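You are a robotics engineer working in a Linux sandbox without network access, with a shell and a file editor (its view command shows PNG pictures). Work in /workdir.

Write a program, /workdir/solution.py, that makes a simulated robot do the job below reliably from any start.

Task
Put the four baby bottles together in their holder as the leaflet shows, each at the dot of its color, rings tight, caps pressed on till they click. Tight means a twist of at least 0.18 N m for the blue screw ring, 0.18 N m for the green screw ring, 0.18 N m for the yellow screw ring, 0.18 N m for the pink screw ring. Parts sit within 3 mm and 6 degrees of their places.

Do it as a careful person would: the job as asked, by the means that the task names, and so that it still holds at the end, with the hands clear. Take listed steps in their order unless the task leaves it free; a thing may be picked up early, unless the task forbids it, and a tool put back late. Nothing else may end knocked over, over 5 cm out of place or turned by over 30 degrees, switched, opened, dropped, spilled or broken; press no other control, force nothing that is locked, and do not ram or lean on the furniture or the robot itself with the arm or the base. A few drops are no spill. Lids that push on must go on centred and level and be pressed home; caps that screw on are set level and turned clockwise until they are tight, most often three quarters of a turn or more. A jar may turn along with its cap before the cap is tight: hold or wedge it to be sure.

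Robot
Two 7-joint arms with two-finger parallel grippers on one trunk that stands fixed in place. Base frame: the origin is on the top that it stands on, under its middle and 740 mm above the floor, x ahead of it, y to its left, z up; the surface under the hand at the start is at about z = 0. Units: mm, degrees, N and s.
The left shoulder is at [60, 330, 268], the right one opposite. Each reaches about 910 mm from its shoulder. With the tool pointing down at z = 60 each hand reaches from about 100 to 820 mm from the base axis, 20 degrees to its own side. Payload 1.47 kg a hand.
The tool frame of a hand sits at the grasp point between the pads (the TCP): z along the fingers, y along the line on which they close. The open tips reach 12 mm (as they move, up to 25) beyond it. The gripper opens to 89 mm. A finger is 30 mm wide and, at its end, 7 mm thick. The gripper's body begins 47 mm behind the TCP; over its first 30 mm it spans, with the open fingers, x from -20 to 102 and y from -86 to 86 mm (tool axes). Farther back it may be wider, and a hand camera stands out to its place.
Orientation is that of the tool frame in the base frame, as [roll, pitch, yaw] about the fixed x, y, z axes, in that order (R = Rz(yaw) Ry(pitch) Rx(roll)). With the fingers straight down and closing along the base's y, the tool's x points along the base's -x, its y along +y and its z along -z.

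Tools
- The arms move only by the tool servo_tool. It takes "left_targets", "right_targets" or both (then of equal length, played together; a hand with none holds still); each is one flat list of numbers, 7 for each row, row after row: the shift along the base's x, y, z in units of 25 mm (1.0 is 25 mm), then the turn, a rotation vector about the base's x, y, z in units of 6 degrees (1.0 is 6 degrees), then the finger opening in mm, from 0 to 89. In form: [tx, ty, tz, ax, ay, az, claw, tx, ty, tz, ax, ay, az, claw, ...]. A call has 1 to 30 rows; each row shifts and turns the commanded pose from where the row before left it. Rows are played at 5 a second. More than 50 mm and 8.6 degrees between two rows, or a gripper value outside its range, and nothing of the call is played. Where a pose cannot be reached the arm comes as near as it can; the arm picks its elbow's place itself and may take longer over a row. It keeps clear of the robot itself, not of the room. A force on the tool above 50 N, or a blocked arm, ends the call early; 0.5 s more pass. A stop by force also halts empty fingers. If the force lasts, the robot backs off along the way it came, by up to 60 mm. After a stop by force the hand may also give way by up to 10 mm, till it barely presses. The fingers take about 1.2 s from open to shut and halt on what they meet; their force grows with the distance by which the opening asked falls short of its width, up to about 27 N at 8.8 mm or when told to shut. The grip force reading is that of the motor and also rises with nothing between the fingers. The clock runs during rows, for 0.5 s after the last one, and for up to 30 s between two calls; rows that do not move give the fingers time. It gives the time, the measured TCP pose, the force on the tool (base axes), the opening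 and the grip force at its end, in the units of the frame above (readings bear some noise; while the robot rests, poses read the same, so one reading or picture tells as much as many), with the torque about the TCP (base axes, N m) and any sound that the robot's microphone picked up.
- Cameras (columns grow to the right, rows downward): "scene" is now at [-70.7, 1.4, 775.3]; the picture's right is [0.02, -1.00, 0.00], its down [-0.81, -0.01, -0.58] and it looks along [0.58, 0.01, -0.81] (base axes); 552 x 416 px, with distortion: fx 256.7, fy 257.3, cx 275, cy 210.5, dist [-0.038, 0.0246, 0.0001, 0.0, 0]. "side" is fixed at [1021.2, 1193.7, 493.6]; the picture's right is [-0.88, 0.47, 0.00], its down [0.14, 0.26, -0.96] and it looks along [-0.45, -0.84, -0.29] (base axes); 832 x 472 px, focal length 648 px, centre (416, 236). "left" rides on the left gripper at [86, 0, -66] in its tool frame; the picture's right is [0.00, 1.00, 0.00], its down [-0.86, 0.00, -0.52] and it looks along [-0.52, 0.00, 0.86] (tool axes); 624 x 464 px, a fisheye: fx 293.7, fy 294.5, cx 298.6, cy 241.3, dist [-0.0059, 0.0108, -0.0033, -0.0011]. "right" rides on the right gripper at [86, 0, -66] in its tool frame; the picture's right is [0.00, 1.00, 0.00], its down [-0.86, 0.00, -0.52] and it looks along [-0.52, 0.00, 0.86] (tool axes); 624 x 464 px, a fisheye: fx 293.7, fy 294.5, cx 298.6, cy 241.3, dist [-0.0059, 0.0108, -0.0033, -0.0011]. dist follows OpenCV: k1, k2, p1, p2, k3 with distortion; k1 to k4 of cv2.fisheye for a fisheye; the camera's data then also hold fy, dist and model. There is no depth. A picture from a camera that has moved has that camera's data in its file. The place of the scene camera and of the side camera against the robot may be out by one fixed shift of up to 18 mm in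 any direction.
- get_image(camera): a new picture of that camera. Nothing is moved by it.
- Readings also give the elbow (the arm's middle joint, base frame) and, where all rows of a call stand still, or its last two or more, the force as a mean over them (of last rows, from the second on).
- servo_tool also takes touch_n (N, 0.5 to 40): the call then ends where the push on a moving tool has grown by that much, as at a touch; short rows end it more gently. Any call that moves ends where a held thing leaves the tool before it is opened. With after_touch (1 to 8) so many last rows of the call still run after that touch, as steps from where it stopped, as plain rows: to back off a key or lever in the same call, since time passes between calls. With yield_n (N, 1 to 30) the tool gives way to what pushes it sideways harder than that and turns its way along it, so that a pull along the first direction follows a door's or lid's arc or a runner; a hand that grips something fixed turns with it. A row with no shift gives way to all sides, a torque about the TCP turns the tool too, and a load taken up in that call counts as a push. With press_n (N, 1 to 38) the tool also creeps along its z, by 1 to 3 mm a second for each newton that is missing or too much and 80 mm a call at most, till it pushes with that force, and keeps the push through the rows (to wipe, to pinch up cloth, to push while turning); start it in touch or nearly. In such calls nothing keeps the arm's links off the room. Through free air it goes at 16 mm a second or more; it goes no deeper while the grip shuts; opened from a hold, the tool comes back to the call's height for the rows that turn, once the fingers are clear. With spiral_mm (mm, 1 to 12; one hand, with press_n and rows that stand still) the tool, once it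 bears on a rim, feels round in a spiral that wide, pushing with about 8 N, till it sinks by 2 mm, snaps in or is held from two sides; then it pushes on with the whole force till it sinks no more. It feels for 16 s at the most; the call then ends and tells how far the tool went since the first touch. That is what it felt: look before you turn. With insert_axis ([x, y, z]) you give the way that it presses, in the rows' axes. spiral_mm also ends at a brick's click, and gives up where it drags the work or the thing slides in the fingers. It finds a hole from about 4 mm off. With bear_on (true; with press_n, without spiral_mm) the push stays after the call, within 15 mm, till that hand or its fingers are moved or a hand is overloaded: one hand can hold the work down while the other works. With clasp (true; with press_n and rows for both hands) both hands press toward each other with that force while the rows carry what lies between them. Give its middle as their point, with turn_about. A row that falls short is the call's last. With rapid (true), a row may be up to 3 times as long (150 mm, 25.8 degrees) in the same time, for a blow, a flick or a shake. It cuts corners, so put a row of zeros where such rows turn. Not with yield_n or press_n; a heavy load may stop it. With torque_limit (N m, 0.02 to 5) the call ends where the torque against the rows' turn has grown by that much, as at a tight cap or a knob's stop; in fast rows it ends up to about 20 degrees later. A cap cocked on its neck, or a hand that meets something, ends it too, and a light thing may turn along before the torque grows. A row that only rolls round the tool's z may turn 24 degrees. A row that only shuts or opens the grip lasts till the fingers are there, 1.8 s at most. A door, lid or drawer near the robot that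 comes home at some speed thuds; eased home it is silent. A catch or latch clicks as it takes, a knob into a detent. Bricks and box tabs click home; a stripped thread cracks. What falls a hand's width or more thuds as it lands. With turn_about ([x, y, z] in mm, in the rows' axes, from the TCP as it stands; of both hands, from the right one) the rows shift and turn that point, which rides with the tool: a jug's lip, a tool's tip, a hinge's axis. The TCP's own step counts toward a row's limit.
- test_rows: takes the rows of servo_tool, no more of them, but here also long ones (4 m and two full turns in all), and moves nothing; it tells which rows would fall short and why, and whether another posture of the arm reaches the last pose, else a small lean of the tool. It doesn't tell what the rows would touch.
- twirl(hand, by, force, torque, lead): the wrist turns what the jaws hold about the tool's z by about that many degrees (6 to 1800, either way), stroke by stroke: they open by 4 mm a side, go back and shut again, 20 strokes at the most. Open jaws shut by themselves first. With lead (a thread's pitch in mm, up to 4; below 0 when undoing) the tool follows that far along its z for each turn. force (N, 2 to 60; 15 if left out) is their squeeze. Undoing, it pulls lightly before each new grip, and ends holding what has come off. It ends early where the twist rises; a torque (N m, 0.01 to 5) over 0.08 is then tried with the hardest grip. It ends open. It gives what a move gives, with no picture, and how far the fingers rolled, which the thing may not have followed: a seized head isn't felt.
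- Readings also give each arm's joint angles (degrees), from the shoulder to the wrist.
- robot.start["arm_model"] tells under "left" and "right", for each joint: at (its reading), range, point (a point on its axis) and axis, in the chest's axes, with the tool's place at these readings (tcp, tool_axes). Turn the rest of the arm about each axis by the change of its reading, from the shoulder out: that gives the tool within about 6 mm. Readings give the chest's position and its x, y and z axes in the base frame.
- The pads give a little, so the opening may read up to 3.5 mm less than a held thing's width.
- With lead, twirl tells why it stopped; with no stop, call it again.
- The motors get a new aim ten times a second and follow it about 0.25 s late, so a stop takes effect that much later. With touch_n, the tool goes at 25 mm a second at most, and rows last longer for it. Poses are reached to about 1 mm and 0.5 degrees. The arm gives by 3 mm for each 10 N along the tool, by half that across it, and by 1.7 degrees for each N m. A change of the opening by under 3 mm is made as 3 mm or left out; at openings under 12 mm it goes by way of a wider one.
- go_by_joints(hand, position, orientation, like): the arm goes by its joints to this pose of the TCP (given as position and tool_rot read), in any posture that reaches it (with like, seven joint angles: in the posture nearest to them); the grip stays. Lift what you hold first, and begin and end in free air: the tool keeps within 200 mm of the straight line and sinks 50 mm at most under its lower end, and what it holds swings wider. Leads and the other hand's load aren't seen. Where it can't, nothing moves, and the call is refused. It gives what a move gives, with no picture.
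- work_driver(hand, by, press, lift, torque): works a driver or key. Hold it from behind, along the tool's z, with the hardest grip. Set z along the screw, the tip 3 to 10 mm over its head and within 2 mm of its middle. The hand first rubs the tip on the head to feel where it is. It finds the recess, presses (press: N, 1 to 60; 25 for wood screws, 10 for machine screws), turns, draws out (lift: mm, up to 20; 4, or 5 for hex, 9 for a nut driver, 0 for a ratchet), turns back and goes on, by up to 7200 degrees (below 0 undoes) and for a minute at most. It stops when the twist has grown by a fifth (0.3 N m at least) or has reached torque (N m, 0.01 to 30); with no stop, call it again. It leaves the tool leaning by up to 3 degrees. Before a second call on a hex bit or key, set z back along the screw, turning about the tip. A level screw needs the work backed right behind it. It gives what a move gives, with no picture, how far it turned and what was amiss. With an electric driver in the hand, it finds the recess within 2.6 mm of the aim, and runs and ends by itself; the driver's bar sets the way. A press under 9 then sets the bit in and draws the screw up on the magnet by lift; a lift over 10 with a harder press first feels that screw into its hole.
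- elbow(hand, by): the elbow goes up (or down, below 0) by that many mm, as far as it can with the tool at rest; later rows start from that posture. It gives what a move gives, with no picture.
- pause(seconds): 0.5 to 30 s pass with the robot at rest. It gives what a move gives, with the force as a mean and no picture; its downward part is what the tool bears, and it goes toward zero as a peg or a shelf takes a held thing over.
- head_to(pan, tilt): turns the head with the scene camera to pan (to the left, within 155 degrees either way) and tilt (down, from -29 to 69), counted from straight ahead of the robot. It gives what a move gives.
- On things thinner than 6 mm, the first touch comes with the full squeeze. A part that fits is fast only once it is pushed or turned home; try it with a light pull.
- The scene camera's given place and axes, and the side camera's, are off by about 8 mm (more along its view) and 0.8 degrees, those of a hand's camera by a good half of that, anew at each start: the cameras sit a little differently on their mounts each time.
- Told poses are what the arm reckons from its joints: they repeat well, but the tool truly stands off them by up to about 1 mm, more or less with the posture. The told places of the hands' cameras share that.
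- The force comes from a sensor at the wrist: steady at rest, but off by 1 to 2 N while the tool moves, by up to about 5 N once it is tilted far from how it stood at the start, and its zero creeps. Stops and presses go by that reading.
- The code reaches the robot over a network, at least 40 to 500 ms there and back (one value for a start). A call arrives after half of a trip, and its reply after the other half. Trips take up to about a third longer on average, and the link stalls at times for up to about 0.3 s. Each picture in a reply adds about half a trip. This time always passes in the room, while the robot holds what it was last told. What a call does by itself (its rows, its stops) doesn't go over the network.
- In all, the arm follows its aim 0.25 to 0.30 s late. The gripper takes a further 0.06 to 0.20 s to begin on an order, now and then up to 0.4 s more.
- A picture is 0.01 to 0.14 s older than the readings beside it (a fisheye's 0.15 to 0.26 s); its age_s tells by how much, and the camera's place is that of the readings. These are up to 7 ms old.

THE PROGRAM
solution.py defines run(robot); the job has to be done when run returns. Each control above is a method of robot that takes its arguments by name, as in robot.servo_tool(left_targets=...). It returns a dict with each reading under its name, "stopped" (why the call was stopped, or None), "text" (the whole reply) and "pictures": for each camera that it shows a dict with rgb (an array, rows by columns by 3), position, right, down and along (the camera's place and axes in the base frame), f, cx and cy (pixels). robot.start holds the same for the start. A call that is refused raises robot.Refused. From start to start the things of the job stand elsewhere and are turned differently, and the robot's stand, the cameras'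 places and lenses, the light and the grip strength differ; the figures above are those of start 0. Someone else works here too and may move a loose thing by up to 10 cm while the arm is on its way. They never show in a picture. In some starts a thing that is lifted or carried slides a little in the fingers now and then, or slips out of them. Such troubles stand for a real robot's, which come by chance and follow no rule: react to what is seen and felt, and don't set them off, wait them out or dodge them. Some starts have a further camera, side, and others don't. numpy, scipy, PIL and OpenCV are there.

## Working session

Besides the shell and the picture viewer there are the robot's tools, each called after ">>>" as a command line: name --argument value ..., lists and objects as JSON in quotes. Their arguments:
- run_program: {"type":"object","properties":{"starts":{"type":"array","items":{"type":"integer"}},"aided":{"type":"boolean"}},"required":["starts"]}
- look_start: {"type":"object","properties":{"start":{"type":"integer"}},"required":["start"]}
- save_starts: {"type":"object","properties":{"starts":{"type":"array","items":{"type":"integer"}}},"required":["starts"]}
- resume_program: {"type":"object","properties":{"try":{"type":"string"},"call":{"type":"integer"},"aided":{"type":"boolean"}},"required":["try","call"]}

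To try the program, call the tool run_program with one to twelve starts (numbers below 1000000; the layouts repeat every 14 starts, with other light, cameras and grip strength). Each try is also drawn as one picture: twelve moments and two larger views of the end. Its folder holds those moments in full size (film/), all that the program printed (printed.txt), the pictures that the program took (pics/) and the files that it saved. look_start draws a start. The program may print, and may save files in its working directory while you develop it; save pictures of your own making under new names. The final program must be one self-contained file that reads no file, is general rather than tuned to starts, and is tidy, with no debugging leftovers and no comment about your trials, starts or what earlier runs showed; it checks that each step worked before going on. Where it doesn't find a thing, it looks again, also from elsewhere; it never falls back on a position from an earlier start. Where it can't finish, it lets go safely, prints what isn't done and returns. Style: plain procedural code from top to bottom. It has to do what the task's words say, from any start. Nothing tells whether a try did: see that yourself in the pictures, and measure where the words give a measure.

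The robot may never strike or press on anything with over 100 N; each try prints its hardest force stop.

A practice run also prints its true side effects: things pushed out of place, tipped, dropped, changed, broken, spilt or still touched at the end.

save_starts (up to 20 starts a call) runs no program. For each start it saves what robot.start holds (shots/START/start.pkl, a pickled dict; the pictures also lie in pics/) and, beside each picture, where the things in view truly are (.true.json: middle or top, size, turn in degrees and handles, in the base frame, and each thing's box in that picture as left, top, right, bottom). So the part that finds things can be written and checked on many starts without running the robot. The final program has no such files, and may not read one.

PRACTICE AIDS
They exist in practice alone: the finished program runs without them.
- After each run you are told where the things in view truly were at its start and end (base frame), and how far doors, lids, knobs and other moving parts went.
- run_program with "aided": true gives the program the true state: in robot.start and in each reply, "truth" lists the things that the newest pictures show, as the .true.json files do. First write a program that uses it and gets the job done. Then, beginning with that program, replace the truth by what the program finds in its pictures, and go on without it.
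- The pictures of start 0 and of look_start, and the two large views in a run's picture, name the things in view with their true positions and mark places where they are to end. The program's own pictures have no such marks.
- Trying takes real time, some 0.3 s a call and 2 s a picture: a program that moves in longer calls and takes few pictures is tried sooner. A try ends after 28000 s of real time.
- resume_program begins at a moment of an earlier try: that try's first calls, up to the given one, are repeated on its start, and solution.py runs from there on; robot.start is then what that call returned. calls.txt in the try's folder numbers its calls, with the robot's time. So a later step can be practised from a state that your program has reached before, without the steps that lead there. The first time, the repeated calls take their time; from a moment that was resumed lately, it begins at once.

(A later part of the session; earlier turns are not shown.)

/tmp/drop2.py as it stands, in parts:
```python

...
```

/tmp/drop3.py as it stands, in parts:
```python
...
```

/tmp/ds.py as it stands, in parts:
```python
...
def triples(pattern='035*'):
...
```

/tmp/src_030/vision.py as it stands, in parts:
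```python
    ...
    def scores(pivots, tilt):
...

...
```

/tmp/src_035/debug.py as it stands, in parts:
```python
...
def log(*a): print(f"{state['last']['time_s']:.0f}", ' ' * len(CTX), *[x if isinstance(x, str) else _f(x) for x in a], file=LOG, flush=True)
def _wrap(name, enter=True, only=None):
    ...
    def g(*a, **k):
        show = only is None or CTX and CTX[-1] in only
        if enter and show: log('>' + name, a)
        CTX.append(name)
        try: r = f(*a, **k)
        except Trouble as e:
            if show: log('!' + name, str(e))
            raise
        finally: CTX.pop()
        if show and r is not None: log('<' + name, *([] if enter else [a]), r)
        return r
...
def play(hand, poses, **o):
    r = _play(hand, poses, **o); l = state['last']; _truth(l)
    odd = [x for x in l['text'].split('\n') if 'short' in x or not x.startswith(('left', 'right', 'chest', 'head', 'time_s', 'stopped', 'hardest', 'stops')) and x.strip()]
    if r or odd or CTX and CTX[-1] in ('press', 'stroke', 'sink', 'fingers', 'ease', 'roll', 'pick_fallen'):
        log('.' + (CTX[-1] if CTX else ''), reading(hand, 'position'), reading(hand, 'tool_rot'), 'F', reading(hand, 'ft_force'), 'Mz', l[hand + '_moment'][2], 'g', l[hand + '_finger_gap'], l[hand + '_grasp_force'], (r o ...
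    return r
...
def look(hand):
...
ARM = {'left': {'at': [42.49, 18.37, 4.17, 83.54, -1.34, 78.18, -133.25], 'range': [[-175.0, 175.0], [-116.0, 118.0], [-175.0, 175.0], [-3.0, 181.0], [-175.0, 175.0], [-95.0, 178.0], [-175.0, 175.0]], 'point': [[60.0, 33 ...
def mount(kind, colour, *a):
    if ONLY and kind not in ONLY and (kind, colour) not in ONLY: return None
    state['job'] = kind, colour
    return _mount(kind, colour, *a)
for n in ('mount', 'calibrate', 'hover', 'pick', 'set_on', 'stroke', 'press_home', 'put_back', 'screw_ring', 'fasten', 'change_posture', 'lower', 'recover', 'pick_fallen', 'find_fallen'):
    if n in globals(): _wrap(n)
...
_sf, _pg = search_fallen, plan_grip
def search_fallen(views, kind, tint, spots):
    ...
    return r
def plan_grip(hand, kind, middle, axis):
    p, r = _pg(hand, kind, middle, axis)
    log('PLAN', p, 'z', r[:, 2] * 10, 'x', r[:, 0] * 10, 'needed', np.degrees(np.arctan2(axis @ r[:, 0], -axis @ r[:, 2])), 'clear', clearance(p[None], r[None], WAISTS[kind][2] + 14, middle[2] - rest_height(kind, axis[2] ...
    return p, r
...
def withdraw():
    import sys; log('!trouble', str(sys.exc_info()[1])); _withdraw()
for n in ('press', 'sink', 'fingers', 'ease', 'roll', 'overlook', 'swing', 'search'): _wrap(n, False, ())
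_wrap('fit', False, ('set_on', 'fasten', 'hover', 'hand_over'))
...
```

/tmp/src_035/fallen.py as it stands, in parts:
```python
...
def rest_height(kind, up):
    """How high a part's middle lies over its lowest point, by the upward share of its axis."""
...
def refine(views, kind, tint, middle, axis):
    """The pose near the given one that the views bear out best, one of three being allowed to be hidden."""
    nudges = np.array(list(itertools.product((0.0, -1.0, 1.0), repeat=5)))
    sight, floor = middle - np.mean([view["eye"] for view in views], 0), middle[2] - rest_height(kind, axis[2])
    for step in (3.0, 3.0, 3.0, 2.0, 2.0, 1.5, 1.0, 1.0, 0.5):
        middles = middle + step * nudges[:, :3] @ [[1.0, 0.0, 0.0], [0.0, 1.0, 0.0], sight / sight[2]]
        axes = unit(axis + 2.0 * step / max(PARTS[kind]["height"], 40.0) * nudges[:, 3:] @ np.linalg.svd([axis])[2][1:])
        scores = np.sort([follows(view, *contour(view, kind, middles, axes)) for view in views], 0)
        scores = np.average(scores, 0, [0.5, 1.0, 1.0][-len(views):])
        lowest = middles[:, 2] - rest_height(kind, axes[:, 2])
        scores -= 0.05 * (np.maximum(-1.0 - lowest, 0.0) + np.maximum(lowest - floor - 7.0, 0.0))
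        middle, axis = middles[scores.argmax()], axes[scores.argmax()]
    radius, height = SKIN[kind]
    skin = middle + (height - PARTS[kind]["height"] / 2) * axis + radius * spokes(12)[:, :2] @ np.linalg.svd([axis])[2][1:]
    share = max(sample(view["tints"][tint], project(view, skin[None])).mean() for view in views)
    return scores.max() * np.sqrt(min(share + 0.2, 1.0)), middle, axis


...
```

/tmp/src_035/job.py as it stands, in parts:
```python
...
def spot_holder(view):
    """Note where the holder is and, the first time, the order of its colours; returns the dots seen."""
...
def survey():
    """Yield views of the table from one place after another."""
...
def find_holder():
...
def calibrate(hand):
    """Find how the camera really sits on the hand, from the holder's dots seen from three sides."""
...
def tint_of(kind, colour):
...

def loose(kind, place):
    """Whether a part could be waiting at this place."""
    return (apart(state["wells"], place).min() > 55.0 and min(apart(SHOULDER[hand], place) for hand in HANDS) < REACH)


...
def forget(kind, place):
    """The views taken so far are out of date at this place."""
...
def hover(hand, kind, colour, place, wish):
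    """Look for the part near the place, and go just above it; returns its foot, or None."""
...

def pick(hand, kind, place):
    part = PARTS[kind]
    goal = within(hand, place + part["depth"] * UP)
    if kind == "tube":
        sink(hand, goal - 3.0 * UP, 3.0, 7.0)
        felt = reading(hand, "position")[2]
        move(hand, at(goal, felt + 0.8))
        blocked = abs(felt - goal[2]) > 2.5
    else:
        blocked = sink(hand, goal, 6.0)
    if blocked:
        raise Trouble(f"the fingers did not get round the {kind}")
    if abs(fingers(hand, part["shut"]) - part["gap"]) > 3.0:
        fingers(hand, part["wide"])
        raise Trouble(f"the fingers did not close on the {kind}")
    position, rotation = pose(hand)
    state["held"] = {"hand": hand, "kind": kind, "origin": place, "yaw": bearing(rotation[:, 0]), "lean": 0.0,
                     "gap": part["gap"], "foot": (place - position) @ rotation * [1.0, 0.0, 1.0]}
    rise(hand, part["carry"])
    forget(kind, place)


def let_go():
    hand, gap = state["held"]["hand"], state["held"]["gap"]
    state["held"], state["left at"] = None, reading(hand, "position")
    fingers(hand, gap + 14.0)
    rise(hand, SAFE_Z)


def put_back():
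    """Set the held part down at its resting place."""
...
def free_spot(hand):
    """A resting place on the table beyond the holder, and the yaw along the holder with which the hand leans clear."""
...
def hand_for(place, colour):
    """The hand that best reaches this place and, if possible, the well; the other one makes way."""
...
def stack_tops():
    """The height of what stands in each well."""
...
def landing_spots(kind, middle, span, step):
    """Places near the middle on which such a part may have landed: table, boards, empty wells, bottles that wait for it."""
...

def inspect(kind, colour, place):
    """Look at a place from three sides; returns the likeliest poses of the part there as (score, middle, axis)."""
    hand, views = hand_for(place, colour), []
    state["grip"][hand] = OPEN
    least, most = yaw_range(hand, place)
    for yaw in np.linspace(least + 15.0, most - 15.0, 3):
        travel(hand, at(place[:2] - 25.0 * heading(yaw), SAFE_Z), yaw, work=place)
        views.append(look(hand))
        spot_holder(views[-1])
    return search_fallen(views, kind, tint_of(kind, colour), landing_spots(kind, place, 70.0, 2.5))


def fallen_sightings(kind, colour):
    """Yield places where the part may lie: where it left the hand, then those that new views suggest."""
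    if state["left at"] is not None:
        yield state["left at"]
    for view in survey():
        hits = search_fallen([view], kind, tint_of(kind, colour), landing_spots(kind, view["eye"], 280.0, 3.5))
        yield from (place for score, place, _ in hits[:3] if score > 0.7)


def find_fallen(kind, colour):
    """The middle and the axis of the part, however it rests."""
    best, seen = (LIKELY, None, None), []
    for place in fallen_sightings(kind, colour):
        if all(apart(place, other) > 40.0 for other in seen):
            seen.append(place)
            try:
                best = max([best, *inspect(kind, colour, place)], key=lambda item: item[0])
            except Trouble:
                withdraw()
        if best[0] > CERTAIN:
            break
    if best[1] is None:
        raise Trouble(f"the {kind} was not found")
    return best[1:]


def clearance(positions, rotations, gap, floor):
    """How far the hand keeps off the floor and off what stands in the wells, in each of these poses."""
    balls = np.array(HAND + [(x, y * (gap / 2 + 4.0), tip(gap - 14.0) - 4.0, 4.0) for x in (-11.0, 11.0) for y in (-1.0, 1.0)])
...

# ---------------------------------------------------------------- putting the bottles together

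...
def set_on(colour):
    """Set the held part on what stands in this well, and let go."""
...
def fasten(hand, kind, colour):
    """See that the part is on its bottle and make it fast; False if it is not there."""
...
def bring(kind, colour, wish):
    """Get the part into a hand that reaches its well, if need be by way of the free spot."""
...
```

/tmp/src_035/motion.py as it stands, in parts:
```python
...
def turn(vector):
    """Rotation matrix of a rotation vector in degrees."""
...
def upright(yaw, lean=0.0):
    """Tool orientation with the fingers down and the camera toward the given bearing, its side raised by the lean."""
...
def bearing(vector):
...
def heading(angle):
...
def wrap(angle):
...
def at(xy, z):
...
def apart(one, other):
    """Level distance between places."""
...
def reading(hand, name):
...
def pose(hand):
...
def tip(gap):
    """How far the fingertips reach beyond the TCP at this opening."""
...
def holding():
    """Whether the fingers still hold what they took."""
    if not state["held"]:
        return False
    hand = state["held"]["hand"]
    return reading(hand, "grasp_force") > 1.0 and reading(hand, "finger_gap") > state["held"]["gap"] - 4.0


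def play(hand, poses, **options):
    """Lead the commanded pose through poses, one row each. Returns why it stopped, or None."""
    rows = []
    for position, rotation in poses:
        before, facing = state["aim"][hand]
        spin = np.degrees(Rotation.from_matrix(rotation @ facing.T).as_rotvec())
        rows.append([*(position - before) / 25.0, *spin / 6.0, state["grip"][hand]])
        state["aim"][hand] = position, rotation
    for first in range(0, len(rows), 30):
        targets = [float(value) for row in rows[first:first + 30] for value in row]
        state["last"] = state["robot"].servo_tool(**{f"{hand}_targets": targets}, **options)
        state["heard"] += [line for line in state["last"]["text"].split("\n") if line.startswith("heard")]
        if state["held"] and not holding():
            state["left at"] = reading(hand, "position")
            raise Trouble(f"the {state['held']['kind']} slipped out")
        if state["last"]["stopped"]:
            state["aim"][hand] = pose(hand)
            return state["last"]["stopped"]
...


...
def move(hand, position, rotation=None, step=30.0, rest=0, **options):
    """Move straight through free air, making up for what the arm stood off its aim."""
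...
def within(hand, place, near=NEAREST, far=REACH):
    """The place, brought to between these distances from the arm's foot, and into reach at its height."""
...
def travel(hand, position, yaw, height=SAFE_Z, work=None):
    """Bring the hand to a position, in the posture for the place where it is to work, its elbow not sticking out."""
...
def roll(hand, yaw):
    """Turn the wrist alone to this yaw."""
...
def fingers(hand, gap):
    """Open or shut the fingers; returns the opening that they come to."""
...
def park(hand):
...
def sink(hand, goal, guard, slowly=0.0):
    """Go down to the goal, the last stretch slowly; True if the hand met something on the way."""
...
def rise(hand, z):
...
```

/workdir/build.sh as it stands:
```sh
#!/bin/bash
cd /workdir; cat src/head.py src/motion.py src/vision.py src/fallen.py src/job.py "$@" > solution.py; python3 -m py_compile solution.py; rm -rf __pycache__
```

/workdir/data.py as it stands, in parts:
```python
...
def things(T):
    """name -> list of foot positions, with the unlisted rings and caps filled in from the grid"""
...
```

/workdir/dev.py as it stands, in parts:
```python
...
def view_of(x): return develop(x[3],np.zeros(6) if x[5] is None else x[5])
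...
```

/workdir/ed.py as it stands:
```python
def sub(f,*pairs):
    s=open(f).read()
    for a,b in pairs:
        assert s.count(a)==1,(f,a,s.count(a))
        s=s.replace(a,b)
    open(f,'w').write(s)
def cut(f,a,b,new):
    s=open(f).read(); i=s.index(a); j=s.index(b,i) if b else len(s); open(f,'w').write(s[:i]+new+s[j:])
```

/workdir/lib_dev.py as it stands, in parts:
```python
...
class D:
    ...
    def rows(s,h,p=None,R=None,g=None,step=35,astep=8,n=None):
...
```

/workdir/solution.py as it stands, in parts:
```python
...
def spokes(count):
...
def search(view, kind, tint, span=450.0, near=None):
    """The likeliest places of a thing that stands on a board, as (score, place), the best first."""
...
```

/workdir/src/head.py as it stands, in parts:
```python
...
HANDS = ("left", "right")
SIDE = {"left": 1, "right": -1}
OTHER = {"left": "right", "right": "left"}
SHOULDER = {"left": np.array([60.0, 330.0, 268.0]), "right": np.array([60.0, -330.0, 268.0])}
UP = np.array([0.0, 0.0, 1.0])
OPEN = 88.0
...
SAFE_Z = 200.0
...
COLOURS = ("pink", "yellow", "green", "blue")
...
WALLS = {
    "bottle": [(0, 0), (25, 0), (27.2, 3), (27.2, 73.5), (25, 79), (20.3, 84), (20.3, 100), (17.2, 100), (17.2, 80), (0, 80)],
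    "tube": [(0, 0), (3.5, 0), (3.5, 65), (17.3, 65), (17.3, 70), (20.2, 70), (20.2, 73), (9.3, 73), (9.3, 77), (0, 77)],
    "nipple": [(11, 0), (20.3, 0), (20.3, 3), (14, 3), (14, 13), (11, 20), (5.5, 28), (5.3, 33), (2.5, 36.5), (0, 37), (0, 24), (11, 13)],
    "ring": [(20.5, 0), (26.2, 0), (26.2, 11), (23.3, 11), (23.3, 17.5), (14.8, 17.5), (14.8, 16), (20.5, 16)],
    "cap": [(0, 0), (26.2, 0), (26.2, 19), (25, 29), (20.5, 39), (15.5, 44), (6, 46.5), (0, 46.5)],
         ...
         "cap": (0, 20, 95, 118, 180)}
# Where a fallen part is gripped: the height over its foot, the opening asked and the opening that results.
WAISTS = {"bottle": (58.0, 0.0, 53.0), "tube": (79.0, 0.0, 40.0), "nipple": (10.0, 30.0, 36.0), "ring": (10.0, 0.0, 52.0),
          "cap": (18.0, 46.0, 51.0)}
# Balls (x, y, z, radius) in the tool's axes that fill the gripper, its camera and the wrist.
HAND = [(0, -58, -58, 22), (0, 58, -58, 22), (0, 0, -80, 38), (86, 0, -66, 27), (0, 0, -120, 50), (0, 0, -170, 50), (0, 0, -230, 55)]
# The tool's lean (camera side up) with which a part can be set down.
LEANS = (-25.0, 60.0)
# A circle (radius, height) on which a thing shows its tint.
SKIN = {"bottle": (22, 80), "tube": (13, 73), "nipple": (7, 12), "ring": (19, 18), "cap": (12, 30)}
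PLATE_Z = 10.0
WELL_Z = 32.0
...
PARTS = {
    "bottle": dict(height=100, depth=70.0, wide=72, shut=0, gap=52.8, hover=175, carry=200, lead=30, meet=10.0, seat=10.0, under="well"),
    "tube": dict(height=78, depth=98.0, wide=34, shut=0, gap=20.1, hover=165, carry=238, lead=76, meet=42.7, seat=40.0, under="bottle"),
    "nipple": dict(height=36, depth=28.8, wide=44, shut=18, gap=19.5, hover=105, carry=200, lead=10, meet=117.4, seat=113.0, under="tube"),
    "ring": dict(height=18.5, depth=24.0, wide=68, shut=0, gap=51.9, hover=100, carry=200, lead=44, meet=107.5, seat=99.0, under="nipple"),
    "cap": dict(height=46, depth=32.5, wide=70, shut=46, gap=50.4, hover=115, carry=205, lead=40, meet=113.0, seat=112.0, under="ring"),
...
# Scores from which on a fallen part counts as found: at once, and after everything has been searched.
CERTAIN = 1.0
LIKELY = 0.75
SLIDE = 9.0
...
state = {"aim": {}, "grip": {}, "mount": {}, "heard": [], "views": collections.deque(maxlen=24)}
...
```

View /workdir/v/a.png

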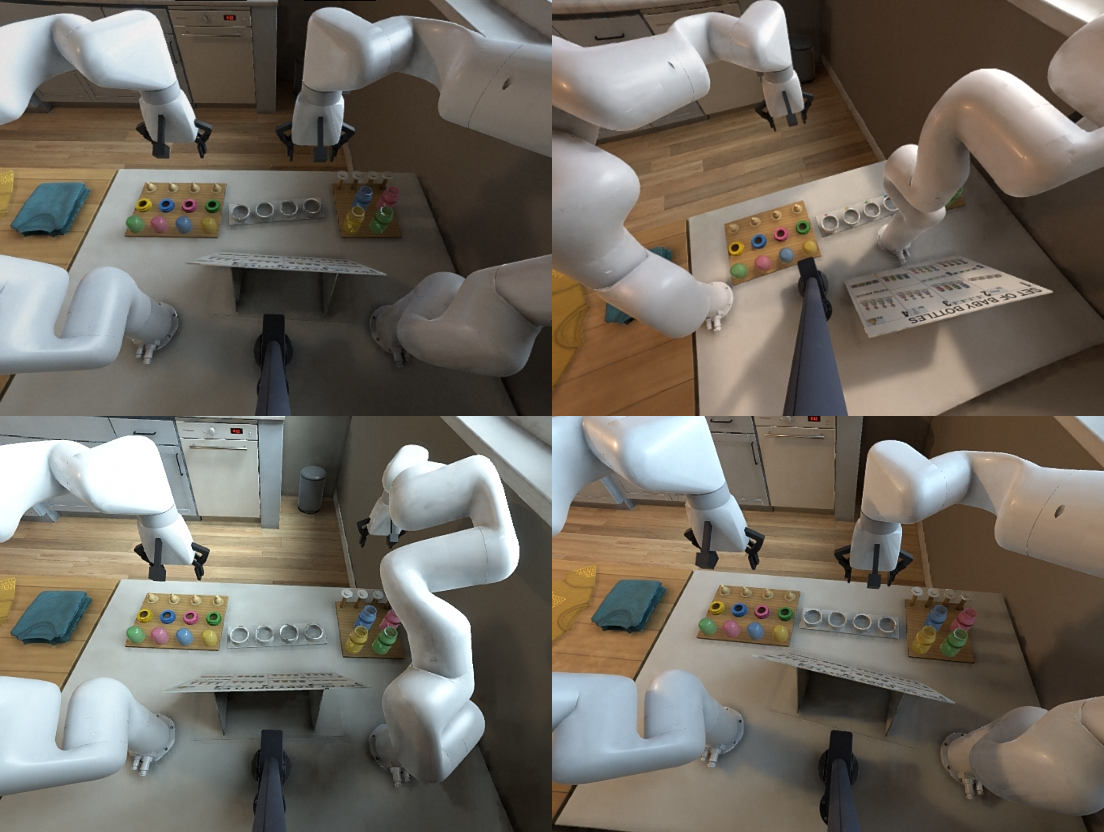

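```bash
cd /workdir && cat > /tmp/e2.py <<'EOF'
from ed import *
sub('src/head.py',
('''# Where a fallen part is gripped: the height over its foot, the opening asked and the opening that results.
WAISTS = {"bottle": (58.0, 0.0, 53.0), "tube": (79.0, 0.0, 40.0), "nipple": (10.0, 30.0, 36.0), "ring": (10.0, 0.0, 52.0),
          "cap": (18.0, 46.0, 51.0)}
''','''# How well a part that shows clearly matches a picture: lying, and with its axis upright.
MATCHES = {"bottle": (1.05, 1.05), "tube": (0.85, 1.45), "nipple": (1.3, 1.45), "ring": (1.1, 1.5), "cap": (1.25, 1.45)}
# The heights over its foot at which a fallen part may be gripped, the best first.
WAISTS = {"bottle": (58.0, 42.0, 26.0), "tube": (79.0,), "nipple": (10.0,), "ring": (10.0,), "cap": (18.0,)}
'''),
('''# The tool's lean (camera side up) with which a part can be set down.
LEANS = (-25.0, 60.0)
''','''# The tool's leans (camera side up) with which a part can be set down, and with which it can be passed to the other hand.
LEANS = (-25.0, 60.0)
PASSING = (140.0, 200.0)
MEETING = np.array([430.0, 0.0, 300.0])
'''),
('CERTAIN = 1.0\nLIKELY = 0.75','CERTAIN = 0.82\nLIKELY = 0.72'))
sub('src/motion.py',
('''    return reading(hand, "grasp_force") > 1.0 and reading(hand, "finger_gap") > state["held"]["gap"] - 4.0
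''','''    gap = reading(hand, "finger_gap")
    return gap > state["held"]["gap"] - 5.0 and (reading(hand, "grasp_force") > 1.0 or gap > state["grip"][hand] + 1.0)
'''),
('''        rows.append([*(position - before) / 25.0, *spin / 6.0, state["grip"][hand]])
''','''        count = int(np.linalg.norm(position - before) / 48.0) + 1
        rows += [[*(position - before) / (25.0 * count), *spin / (6.0 * count), state["grip"][hand]]] * count
'''),
('''            state["left at"] = reading(hand, "position")
''','''            state["left at"] = reading(state["held"]["hand"], "position")
'''),
('"""Lead the commanded pose through poses, one row each. Returns why it stopped, or None."""','"""Lead the commanded pose through poses. Returns why it stopped, or None."""'))
sub('src/fallen.py',
('''    return scores.max() * np.sqrt(min(share + 0.2, 1.0)), middle, axis
''','''    return scores.max() * np.sqrt(min(share + 0.2, 1.0)) / np.interp(axis[2] ** 2, (0.0, 1.0), MATCHES[kind]), middle, axis
'''))
J='src/job.py'
cut(J,'def pick(hand','def let_go','''def width(kind):
    return 2.0 * max(WALLS[kind])[0]


def take(hand, kind, foot, least, most):
    """Shut the fingers on the part and note how it sits in them; they open again unless they hold something that wide."""
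    wide, gap = state["grip"][hand], fingers(hand, PARTS[kind]["shut"])
    position, rotation = pose(hand)
    before, state["held"] = state["held"], {"hand": hand, "kind": kind, "gap": gap, "lean": 0.0, **free_spot(hand),
                                            "foot": (foot - position) @ rotation * [1.0, 0.0, 1.0]}
    if holding() and least < gap < most:
        state["tried"] = []
        return True
    state["held"] = before
    fingers(hand, wide)
    return False


def pick(hand, kind, place):
    part = PARTS[kind]
    goal = within(hand, place + part["depth"] * UP)
    if kind == "tube":
        sink(hand, goal - 3.0 * UP, 3.0, 7.0)
        felt = reading(hand, "position")[2]
        move(hand, at(goal, felt + 0.8))
        blocked = abs(felt - goal[2]) > 2.5
    else:
        blocked = sink(hand, goal, 6.0)
    if blocked or not take(hand, kind, place, part["gap"] - 4.2, part["gap"] + 4.2):
        raise Trouble(f"the fingers did not get round the {kind}")
    state["held"].update(origin=place, yaw=bearing(pose(hand)[1][:, 0]))
    forget(kind, place)
    rise(hand, part["carry"])


''')
cut(J,'def inspect(','# ---------------------------------------------------------------- putting the bottles together','''def inspect(kind, colour, place):
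    """Look at a place from three sides; returns the likeliest poses of the part there as (score, middle, axis, views)."""
    hand, views = min(HANDS, key=lambda h: abs(apart(SHOULDER[h], place) - 450.0)), []
    park(OTHER[hand])
    state["grip"][hand] = OPEN
    z = SAFE_Z if abs((place - state["wells"][0])[:2] @ heading(state["facing"])) < 125.0 else 260.0
    outward = bearing(place - SHOULDER[hand])
    travel(hand, within(hand, at(place[:2] - 20.0 * heading(outward), z), 340.0, 660.0), outward - 65.0, z)
    for yaw in (-65.0, 0.0, 65.0):
        roll(hand, outward + yaw)
        views.append(look(hand))
        spot_holder(views[-1])
    return [(*hit, views) for hit in search_fallen(views, kind, tint_of(kind, colour), landing_spots(kind, place, 70.0, 2.5))]


def fallen_sightings(kind, colour):
    """Yield places where the part may lie: where it left the hand, then those that new views suggest."""
    if state["left at"] is not None:
        yield state["left at"]
    for view in survey():
        hits = search_fallen([view], kind, tint_of(kind, colour), landing_spots(kind, view["eye"], 280.0, 3.5))
        yield from (place for score, place, _ in hits[:3] if score > 0.62)


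def find_fallen(kind, colour):
    """The middle and the axis of the part, however it rests, and the views that show it."""
    best, seen = (LIKELY,), []
    for place in fallen_sightings(kind, colour):
        if all(apart(place, other) > 40.0 for other in seen):
            seen.append(place)
            try:
                best = max([best, *inspect(kind, colour, place)], key=lambda item: item[0])
            except Trouble:
                withdraw()
        if best[0] > CERTAIN:
            break
    if len(best) == 1:
        raise Trouble(f"the {kind} was not found")
    return best[1:]


def obstacles(views, middle):
    """Upright cylinders (x, y, radius, top) that fill the holder and what else stands round a fallen part."""
    found = [(*place[:2], radius, top) for place, stack in zip(state["wells"], stack_tops())
             for radius, top in ((55.0, PLATE_Z), (33.0, WELL_Z), (27.5, stack))]
    for view, (kind, tint) in itertools.product(views, sorted({(kind, tint_of(kind, c)) for kind in PARTS for c in COLOURS})):
        found += [(*place[:2], width(kind) / 2, place[2] + PARTS[kind]["height"]) for score, place in search(view, kind, tint, 160.0, middle)
                  if score > 0.8 and loose(place) and apart(place, middle) > 35.0]
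    return np.array(found)


def hand_balls(positions, rotations, gap):
    """Centres and radii of the balls that fill the hand in each of these poses, the fingertips last."""
    fingertips = [(x, y * (gap / 2 + 4.0), tip(gap - 14.0) - 4.0, 4.0) for y in (-1.0, 1.0) for x in (-11.0, 11.0)]
    balls = np.array(HAND + fingertips)
    return positions[:, None] + balls[:, :3] @ rotations.transpose(0, 2, 1), balls[:, 3]


def clearance(centres, radii, floor, things):
    """How far each set of balls keeps off the floor and off the cylinders."""
    gaps = np.maximum(centres[..., 2:] - things[:, 3], apart(centres[:, :, None], things) - things[:, 2]).min(2)
    return (np.minimum(gaps, centres[..., 2] - floor) - radii).min(1)


def grips(kind, middle, axis):
    """Tool poses for grips across the part from above or aslant, and how far each lies off the best hold."""
    choices = np.meshgrid(np.arange(36), np.radians(np.arange(-175.0, 181.0, 5.0)), np.arange(0.0, 28.0, 3.0), WAISTS[kind])
    rolls, leans, backs, heights = (values.reshape(-1, 1) for values in choices)
    closing = spokes(36)[rolls[:, 0], :2] @ np.linalg.svd([axis])[2][1:]
    pointing = np.sin(leans) * np.cross(axis, closing) - np.cos(leans) * axis
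    positions = middle + (heights - PARTS[kind]["height"] / 2) * axis - backs * pointing
    rotations = np.stack([np.cross(closing, pointing), closing, pointing], -1)
    fit_for_use = (pointing[:, 2] < -0.5) & (np.abs(closing[:, 2]) < 0.7)
    return positions[fit_for_use], rotations[fit_for_use], (backs + (WAISTS[kind][0] - heights) / 3.0)[fit_for_use, 0]


def lean_for(rotations, axis):
    """The tool's lean at which a part that is gripped in this way stands upright, from -160 to 200 degrees."""
    return wrap(np.degrees(np.arctan2(rotations[..., 0] @ axis, -rotations[..., 2] @ axis)) - 20.0) + 20.0


def plan_grip(hand, kind, middle, axis, things):
    """The pose for a grip that is clear of all else, has not failed before, and lets the part be stood up best."""
    positions, rotations, off = grips(kind, middle, axis)
    centres, radii = hand_balls(positions, rotations, width(kind) + 14.0)
    floor = middle[2] - rest_height(kind, axis[2])[0]
    clear = np.min([clearance(centres - back * rotations[:, None, :, 2], radii, floor, things) for back in (0.0, 40.0)], 0)
    lean = lean_for(rotations, axis)
    tilt = np.abs(lean - np.clip(lean, *LEANS))
    if kind in ("ring", "cap"):
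        tilt = np.minimum(tilt, 40.0 + 0.3 * np.abs(lean - 180.0) + 100.0 * (lean < PASSING[0]))
    slant = np.degrees(np.arccos(np.minimum(-rotations[:, 2, 2], 1.0)))
    wrist = np.abs(wrap(bearing(rotations[..., 0].T) - bearing(middle - SHOULDER[hand])))
    merit = (30.0 * np.minimum(clear, 2.0) - tilt - 0.3 * slant - 5.0 * np.maximum(slant - 35.0, 0.0)
             - 50.0 * np.abs(rotations[:, 2, 1]) - 0.5 * off - 0.02 * wrist - 500.0 * (wrist > 160.0))
    for position, rotation in state["tried"]:
        failed = hand_balls(position[None], rotation[None], width(kind) + 14.0)[0][0]
        fingertips = np.linalg.norm(centres[:, -4:, None] - failed[-4:], axis=-1).min(2).mean(1)
        merit -= 8.0 * np.maximum(12.0 - fingertips, 0.0) + np.maximum(60.0 - np.linalg.norm(centres[:, 3] - failed[3], axis=-1), 0.0)
    return positions[merit.argmax()], rotations[merit.argmax()]


def pick_fallen(hand, kind, middle, axis, things):
    """Take the part as it rests; returns the tool's lean at which it would stand upright."""
    part = PARTS[kind]
    goal, rotation = plan_grip(hand, kind, middle, axis, things)
    state["tried"].append((goal, rotation))
    start = goal - 40.0 * rotation[:, 2]
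    state["grip"][hand] = width(kind) + 14.0
    travel(hand, at(start, SAFE_Z + 20.0), bearing(rotation[:, 0]), work=middle)
    move(hand, at(start, SAFE_Z + 20.0), rotation, rest=1)
    if sink(hand, start, 4.0) or move(hand, goal, rotation, step=3.0, rest=1, touch_n=4.0):
        move(hand, reading(hand, "position") - rotation[:, 2], rotation)
    position, rotation = pose(hand)
    if np.linalg.norm(position - goal) > 14.0 or not take(hand, kind, middle - part["height"] / 2 * axis, part["gap"] - 7.0, width(kind) + 3.0):
        move(hand, position - 40.0 * rotation[:, 2], rotation, step=10.0)
        raise Trouble(f"the fingers did not get round the fallen {kind}")
    state["held"]["lean"] = np.clip(lean_for(rotation, axis), *LEANS)
    move(hand, at(position, part["carry"]), rotation, step=20.0)
    return lean_for(rotation, axis)


def turn_over(lean):
    """Pass a ring or cap that is held from below to the other hand, which takes it from its top."""
    giver, kind, foot = (state["held"][key] for key in ("hand", "kind", "foot"))
    taker, part = OTHER[giver], PARTS[kind]
    across = np.array([0.0, SIDE[taker], 0.0])
    offered, facing = upright(90.0 * SIDE[taker], lean - 90.0), turn([-90.0 * SIDE[taker], 0.0, 0.0]) @ upright(0.0)
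    travel(giver, MEETING - 100.0 * across, 90.0 * SIDE[taker], MEETING[2])
    move(giver, MEETING - offered @ foot, offered, rest=2)
    place = reading(giver, "position") + pose(giver)[1] @ foot
    state["grip"][taker] = part["wide"] + 6.0
    travel(taker, place + 200.0 * across, 0.0, MEETING[2])
    move(taker, place + 110.0 * across, facing, rest=1)
    move(taker, place + part["depth"] * across, facing, step=5.0, rest=1, touch_n=6.0)
    near = np.linalg.norm(reading(taker, "position") - place) < part["depth"] + 6.0
    if near and take(taker, kind, place, part["gap"] - 7.0, width(kind) + 3.0):
        fingers(giver, part["wide"] + 6.0)
    for hand in (taker, giver) if state["held"]["hand"] == giver else (giver, taker):
        position, rotation = pose(hand)
        move(hand, position - 80.0 * rotation[:, 2], rotation, step=15.0)
        move(hand, MEETING + [0.0, 170.0 * SIDE[hand], 0.0], upright(bearing(rotation[:, 0]) if hand == taker else 90.0 * SIDE[taker]))
    park(OTHER[state["held"]["hand"]])


def recover(kind, colour, wish):
    """Find a part that has fallen, stand it up on the free spot and take it from there. A tube is kept as it is gripped."""
    for _ in range(4):
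        middle, axis, views = find_fallen(kind, colour)
        hand, state["left at"] = hand_for(middle, colour), middle
        if axis[2] > 0.985 and apart(state["wells"], middle).min() > 70.0 and len(state["tried"]) % 2 == 0:
            state["tried"].append(pose(hand))
            seen = hover(hand, kind, colour, at(middle, PLATE_Z), wish)
            if seen is not None:
                return pick(hand, kind, seen)
        lean = pick_fallen(hand, kind, middle, axis, obstacles(views, middle))
        if kind == "tube" and abs(lean - state["held"]["lean"]) < 4.0:
            return None
        if kind in ("ring", "cap") and lean > PASSING[0] - 3.0:
            turn_over(lean)
        put_back()
    raise Trouble(f"the {kind} could not be stood up")


''')
cut(J,'def mount(',None,'''def empty_hands():
    withdraw()
    if holding():
        put_back()


def mount(kind, colour):
    """Fetch one part, set it on its bottle and make it fast, trying again after trouble; returns what went wrong, or None."""
    state["heard"], state["tried"], state["left at"], hand, placed, wrong = [], [], None, None, False, []
    while len(wrong) < 12 and wrong.count(f"the {kind} was not found") < 2:
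        try:
            if wrong:
                withdraw()
            if holding() and len(wrong) % 2 == 0:
                put_back()
            if holding() or not placed:
                if not holding():
                    bring(kind, colour, 40.0 * (len(wrong) // 2))
                hand, placed = state["held"]["hand"], True
                state["ring"][colour] = PARTS["ring"]["meet"]
                set_on(colour)
            placed = fasten(hand, kind, colour)
            if placed:
                return None
            wrong.append(f"the {kind} does not show on its bottle")
        except (Trouble, state["robot"].Refused) as trouble:
            wrong.append(str(trouble))
    empty_hands()
    return wrong[-1]


def assemble():
    find_holder()
    for hand in HANDS[::-1]:
        calibrate(hand)
    for kind, following in zip(PARTS, [*PARTS, None][1:]):
        for number in (3, 0, 2, 1):
            colour = state["order"][number]
            if state["next"][colour] == kind:
                wrong = mount(kind, colour)
                if wrong:
                    print(f"{colour} bottle: {wrong}")
                else:
                    state["next"][colour] = following


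def stand_clear():
    empty_hands()
    for hand in HANDS:
        park(hand)


def run(robot):
    state.update(robot=robot, last=robot.start, model=robot.start["arm_model"], held=None, next=dict.fromkeys(COLOURS, "bottle"), ring={})
    for hand in HANDS:
        state["grip"][hand], state["aim"][hand] = OPEN, pose(hand)
    for step in (assemble, stand_clear):
        try:
            step()
        except (Trouble, robot.Refused) as trouble:
            print(f"stopped: {trouble}")
    for colour, kind in state["next"].items():
        if kind:
            print(f"not done: the {colour} bottle, from its {kind} on")
''')
s=open(J).read().replace('loose(kind, ','loose('); open(J,'w').write(s)
D='src/debug.py'
cut(D,'def plan_grip','for n in (\'press\'','''def plan_grip(hand, kind, middle, axis, things):
    t = _time.process_time(); p, r = _pg(hand, kind, middle, axis, things)
    log('PLAN', p, 'z', r[:, 2] * 10, 'x', r[:, 0] * 10, 'needed', lean_for(r, axis), 'clear', clearance(*hand_balls(p[None], r[None], width(kind) + 14), middle[2] - rest_height(kind, axis[2])[0], things)[0], 'n', len(things) - 12)
    return p, r
class Trouble(Exception):
    def __init__(self, text): super().__init__(text); log('!trouble', text)
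''')
sub(D,("'recover', 'pick_fallen', 'find_fallen')","'recover', 'pick_fallen', 'turn_over')"),("'roll', 'pick_fallen')","'roll', 'pick_fallen', 'turn_over')"),
("""        except Trouble as e:
            if show: log('!' + name, str(e))
            raise
""",""))
EOF
./py /tmp/e2.py && ./build.sh src/debug.py && python3 -m pyflakes solution.py 2>&1 | head; grep -n "WAISTS\|loose(" src/*.py
```

```text
python3.13: No module named pyflakes
src/head.py:55:WAISTS = {"bottle": (58.0, 42.0, 26.0), "tube": (79.0,), "nipple": (10.0,), "ring": (10.0,), "cap": (18.0,)}
src/job.py:91:def loose(place):
src/job.py:104:                    for score, place in view["hits"][kind, tint] if score > least and loose(place)]
src/job.py:150:                for score, spot in search(view, kind, tint, 130.0, place) if score > 0.55 and loose(spot)]
src/job.py:360:                  if score > 0.8 and loose(place) and apart(place, middle) > 35.0]
src/job.py:379:    choices = np.meshgrid(np.arange(36), np.radians(np.arange(-175.0, 181.0, 5.0)), np.arange(0.0, 28.0, 3.0), WAISTS[kind])
src/job.py:386:    return positions[fit_for_use], rotations[fit_for_use], (backs + (WAISTS[kind][0] - heights) / 3.0)[fit_for_use, 0]
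```

```bash
cd /workdir && cat > /tmp/e3.py <<'EOF'
from ed import *
sub('src/job.py',
('''    across = np.array([0.0, SIDE[taker], 0.0])
    offered, facing = upright(90.0 * SIDE[taker], lean - 90.0), turn([-90.0 * SIDE[taker], 0.0, 0.0]) @ upright(0.0)
    travel(giver, MEETING - 100.0 * across, 90.0 * SIDE[taker], MEETING[2])
''','''    across, yaws = np.array([0.0, SIDE[taker], 0.0]), {giver: 90.0 * SIDE[taker], taker: 0.0}
    offered, facing = upright(yaws[giver], lean - 90.0), turn([-yaws[giver], 0.0, 0.0]) @ upright(0.0)
    travel(giver, MEETING - 100.0 * across, yaws[giver], MEETING[2])
'''),
('upright(bearing(rotation[:, 0]) if hand == taker else 90.0 * SIDE[taker]))','upright(yaws[hand]))'))
EOF
./py /tmp/e3.py; cat > /tmp/p.py <<'EOF'
from dev import *
import time
T=pickle.load(open('/tmp/triples.pkl','rb')); O=pickle.load(open('/tmp/g.pkl','rb')); n={}
for (r,i,(kind,c),p,X),o in zip(T,O):
    F=o[5]
    if not F: continue
    s,m,a=F[0]; s/=np.interp(a[2]**2,(0,1),MATCHES[kind])
    if s<.82 or n.get(kind,0)>=5: continue
    n[kind]=n.get(kind,0)+1
    vs=[view_of(x) for x in X]; state.update(wells=X[-1][6],order=COLOURS,next={k:'bottle' if kind=='bottle' or k in('yellow','green') else 'tube' for k in COLOURS},tried=[])
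    t=time.time(); th=obstacles(vs,m); t1=time.time(); out=[]
    for k in range(3):
        P,R=plan_grip(X[0][2],kind,m,a,th); state['tried'].append((P,R))
        out.append(f"lean{lean_for(R,a):.0f} sl{np.degrees(np.arccos(-R[2,2])):.0f} h{(P-m)@a+PARTS[kind]['height']/2:.0f} y{bearing(R[:,1]):.0f} c{clearance(*hand_balls(P[None],R[None],width(kind)+14),m[2]-rest_height(kind,a[2])[0],th)[0]:.1f}")
    print(r[-3:],i,kind,m.round(),f't{np.degrees(np.arccos(a[2])):.0f}',len(th)-12,f'{t1-t:.1f}s {time.time()-t1:.1f}s',*out,sep=' | ')
EOF
./py /tmp/p.py
```

```text
161 | 16 | bottle | [ 414. -136.   69.] | t12 | 3 | 1.8s 1.0s | lean-10 sl2 h58 y-30 c22.4 | lean15 sl3 h42 y150 c2.2 | lean-10 sl8 h58 y-69 c17.6
161 | 20 | bottle | [516.   9.  50.] | t0 | 0 | 1.6s 0.8s | lean0 sl0 h58 y-120 c26.4 | lean0 sl0 h58 y-70 c33.8 | lean0 sl0 h58 y-170 c26.4
161 | 192 | tube | [ 546. -417.   53.] | t8 | 6 | 1.6s 0.4s | lean10 sl2 h79 y-44 c4.2 | lean-5 sl5 h79 y176 c28.2 | lean5 sl7 h79 y-94 c2.6
161 | 201 | nipple | [466.  -6.  27.] | t28 | 0 | 1.8s 0.3s | lean30 sl3 h26 y-88 c2.6 | lean-25 sl8 h32 y110 c5.9 | lean-5 sl32 h31 y-105 c2.3
161 | 205 | nipple | [515.  12.  19.] | t2 | 0 | 1.7s 0.3s | lean0 sl2 h28 y-100 c4.3 | lean0 sl2 h28 y-150 c3.8 | lean0 sl2 h28 y-50 c3.9
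161 | 213 | ring | [443. 168.  22.] | t1 | 17 | 1.9s 0.6s | lean-5 sl4 h31 y-39 c3.2 | lean-20 sl19 h27 y-9 c2.4 | lean25 sl24 h32 y121 c2.5
161 | 223 | ring | [515.  10.  12.] | t2 | 0 | 1.7s 0.3s | lean0 sl2 h25 y-111 c3.3 | lean0 sl2 h25 y-161 c2.4 | lean0 sl2 h25 y-61 c2.4
161 | 231 | cap | [394.  44.  42.] | t22 | 0 | 1.9s 0.3s | lean-20 sl5 h41 y-128 c3.7 | lean35 sl14 h38 y71 c2.4 | lean-5 sl19 h36 y-157 c2.5
161 | 237 | cap | [396.  48.  25.] | t148 | 0 | 2.1s 0.2s | lean195 sl17 h-8 y-151 c1.8 | lean165 sl18 h-8 y21 c1.9 | lean185 sl27 h6 y-151 c-0.4
162 | 17 | bottle | [ 496. -231.   37.] | t89 | 11 | 2.2s 0.7s | lean90 sl1 h26 y-157 c3.3 | lean-95 sl6 h26 y23 c4.3 | lean-75 sl25 h29 y23 c2.2
162 | 20 | bottle | [ 497. -231.   36.] | t90 | 12 | 1.9s 0.7s | lean90 sl0 h26 y-158 c2.4 | lean-95 sl5 h26 y22 c3.0 | lean110 sl28 h17 y-158 c10.2
162 | 44 | tube | [ 539. -234.   52.] | t2 | 2 | 1.6s 0.3s | lean0 sl2 h79 y-131 c41.6 | lean0 sl2 h79 y-81 c38.1 | lean0 sl2 h79 y-31 c50.3
162 | 53 | nipple | [539. 161.  13.] | t116 | 13 | 1.8s 0.3s | lean100 sl17 h7 y-6 c2.8 | lean120 sl22 h-3 y-15 c5.8 | lean105 sl18 h3 y3 c4.5
162 | 57 | nipple | [543. -32.  18.] | t1 | 0 | 1.7s 0.3s | lean0 sl1 h28 y-80 c4.4 | lean0 sl1 h28 y-30 c3.9 | lean0 sl1 h28 y-130 c3.9
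162 | 62 | nipple | [544. -33.  18.] | t4 | 0 | 1.7s 0.2s | lean5 sl1 h25 y-101 c2.3 | lean5 sl4 h28 y-51 c3.4 | lean-5 sl3 h28 y39 c3.8
162 | 74 | ring | [366.   4.  13.] | t3 | 0 | 1.8s 0.2s | lean-5 sl2 h31 y-173 c2.1 | lean0 sl3 h34 y-133 c3.9 | lean0 sl3 h31 y147 c3.2
162 | 84 | ring | [366.   4.  12.] | t2 | 0 | 1.7s 0.2s | lean0 sl2 h34 y-131 c3.9 | lean0 sl2 h31 y-81 c2.5 | lean0 sl2 h31 y179 c2.1
162 | 91 | cap | [340. -35.  28.] | t141 | 3 | 1.9s 0.3s | lean160 sl19 h-5 y-128 c2.1 | lean150 sl20 h10 y-153 c2.3 | lean175 sl35 h-3 y-153 c9.0
162 | 95 | cap | [556.  15.  24.] | t177 | 0 | 1.5s 0.2s | lean180 sl3 h18 y-7 c5.7 | lean180 sl3 h18 y-57 c4.5 | lean180 sl3 h18 y-147 c4.9
162 | 99 | cap | [528. -99.  23.] | t177 | 3 | 1.9s 0.3s | lean180 sl3 h18 y-143 c5.9 | lean180 sl3 h18 y-93 c4.5 | lean180 sl3 h18 y-2 c4.7
164 | 14 | bottle | [ 426. -109.   57.] | t79 | 4 | 1.8s 0.5s | lean60 sl19 h58 y-4 c8.9 | lean80 sl2 h27 y-4 c3.9 | lean-45 sl34 h66 y176 c16.5
164 | 53 | tube | [ 542. -413.   53.] | t3 | 6 | 1.7s 0.4s | lean5 sl2 h79 y-143 c9.1 | lean-5 sl3 h79 y-3 c30.2 | lean0 sl3 h79 y-43 c6.3
164 | 78 | ring | [501.  67.  12.] | t179 | 5 | 1.6s 0.4s | lean180 sl1 h-8 y-91 c3.0 | lean180 sl1 h-14 y-141 c3.3 | lean180 sl1 h-14 y179 c2.8
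165 | 69 | tube | [ 540. -330.   54.] | t5 | 5 | 1.5s 0.4s | lean5 sl1 h79 y-57 c38.9 | lean5 sl5 h79 y-107 c42.6 | lean-5 sl3 h79 y163 c40.4
165 | 79 | tube | [ 506. -282.   19.] | t84 | 3 | 1.6s 0.1s | lean65 sl20 h84 y3 c2.0 | lean90 sl8 h79 y4 c17.1 | lean-60 sl34 h92 y-174 c5.6
```

```bash
cd /workdir && ./build.sh src/debug.py /tmp/drop2.py /tmp/drop3.py
```

```text
(no output)
```

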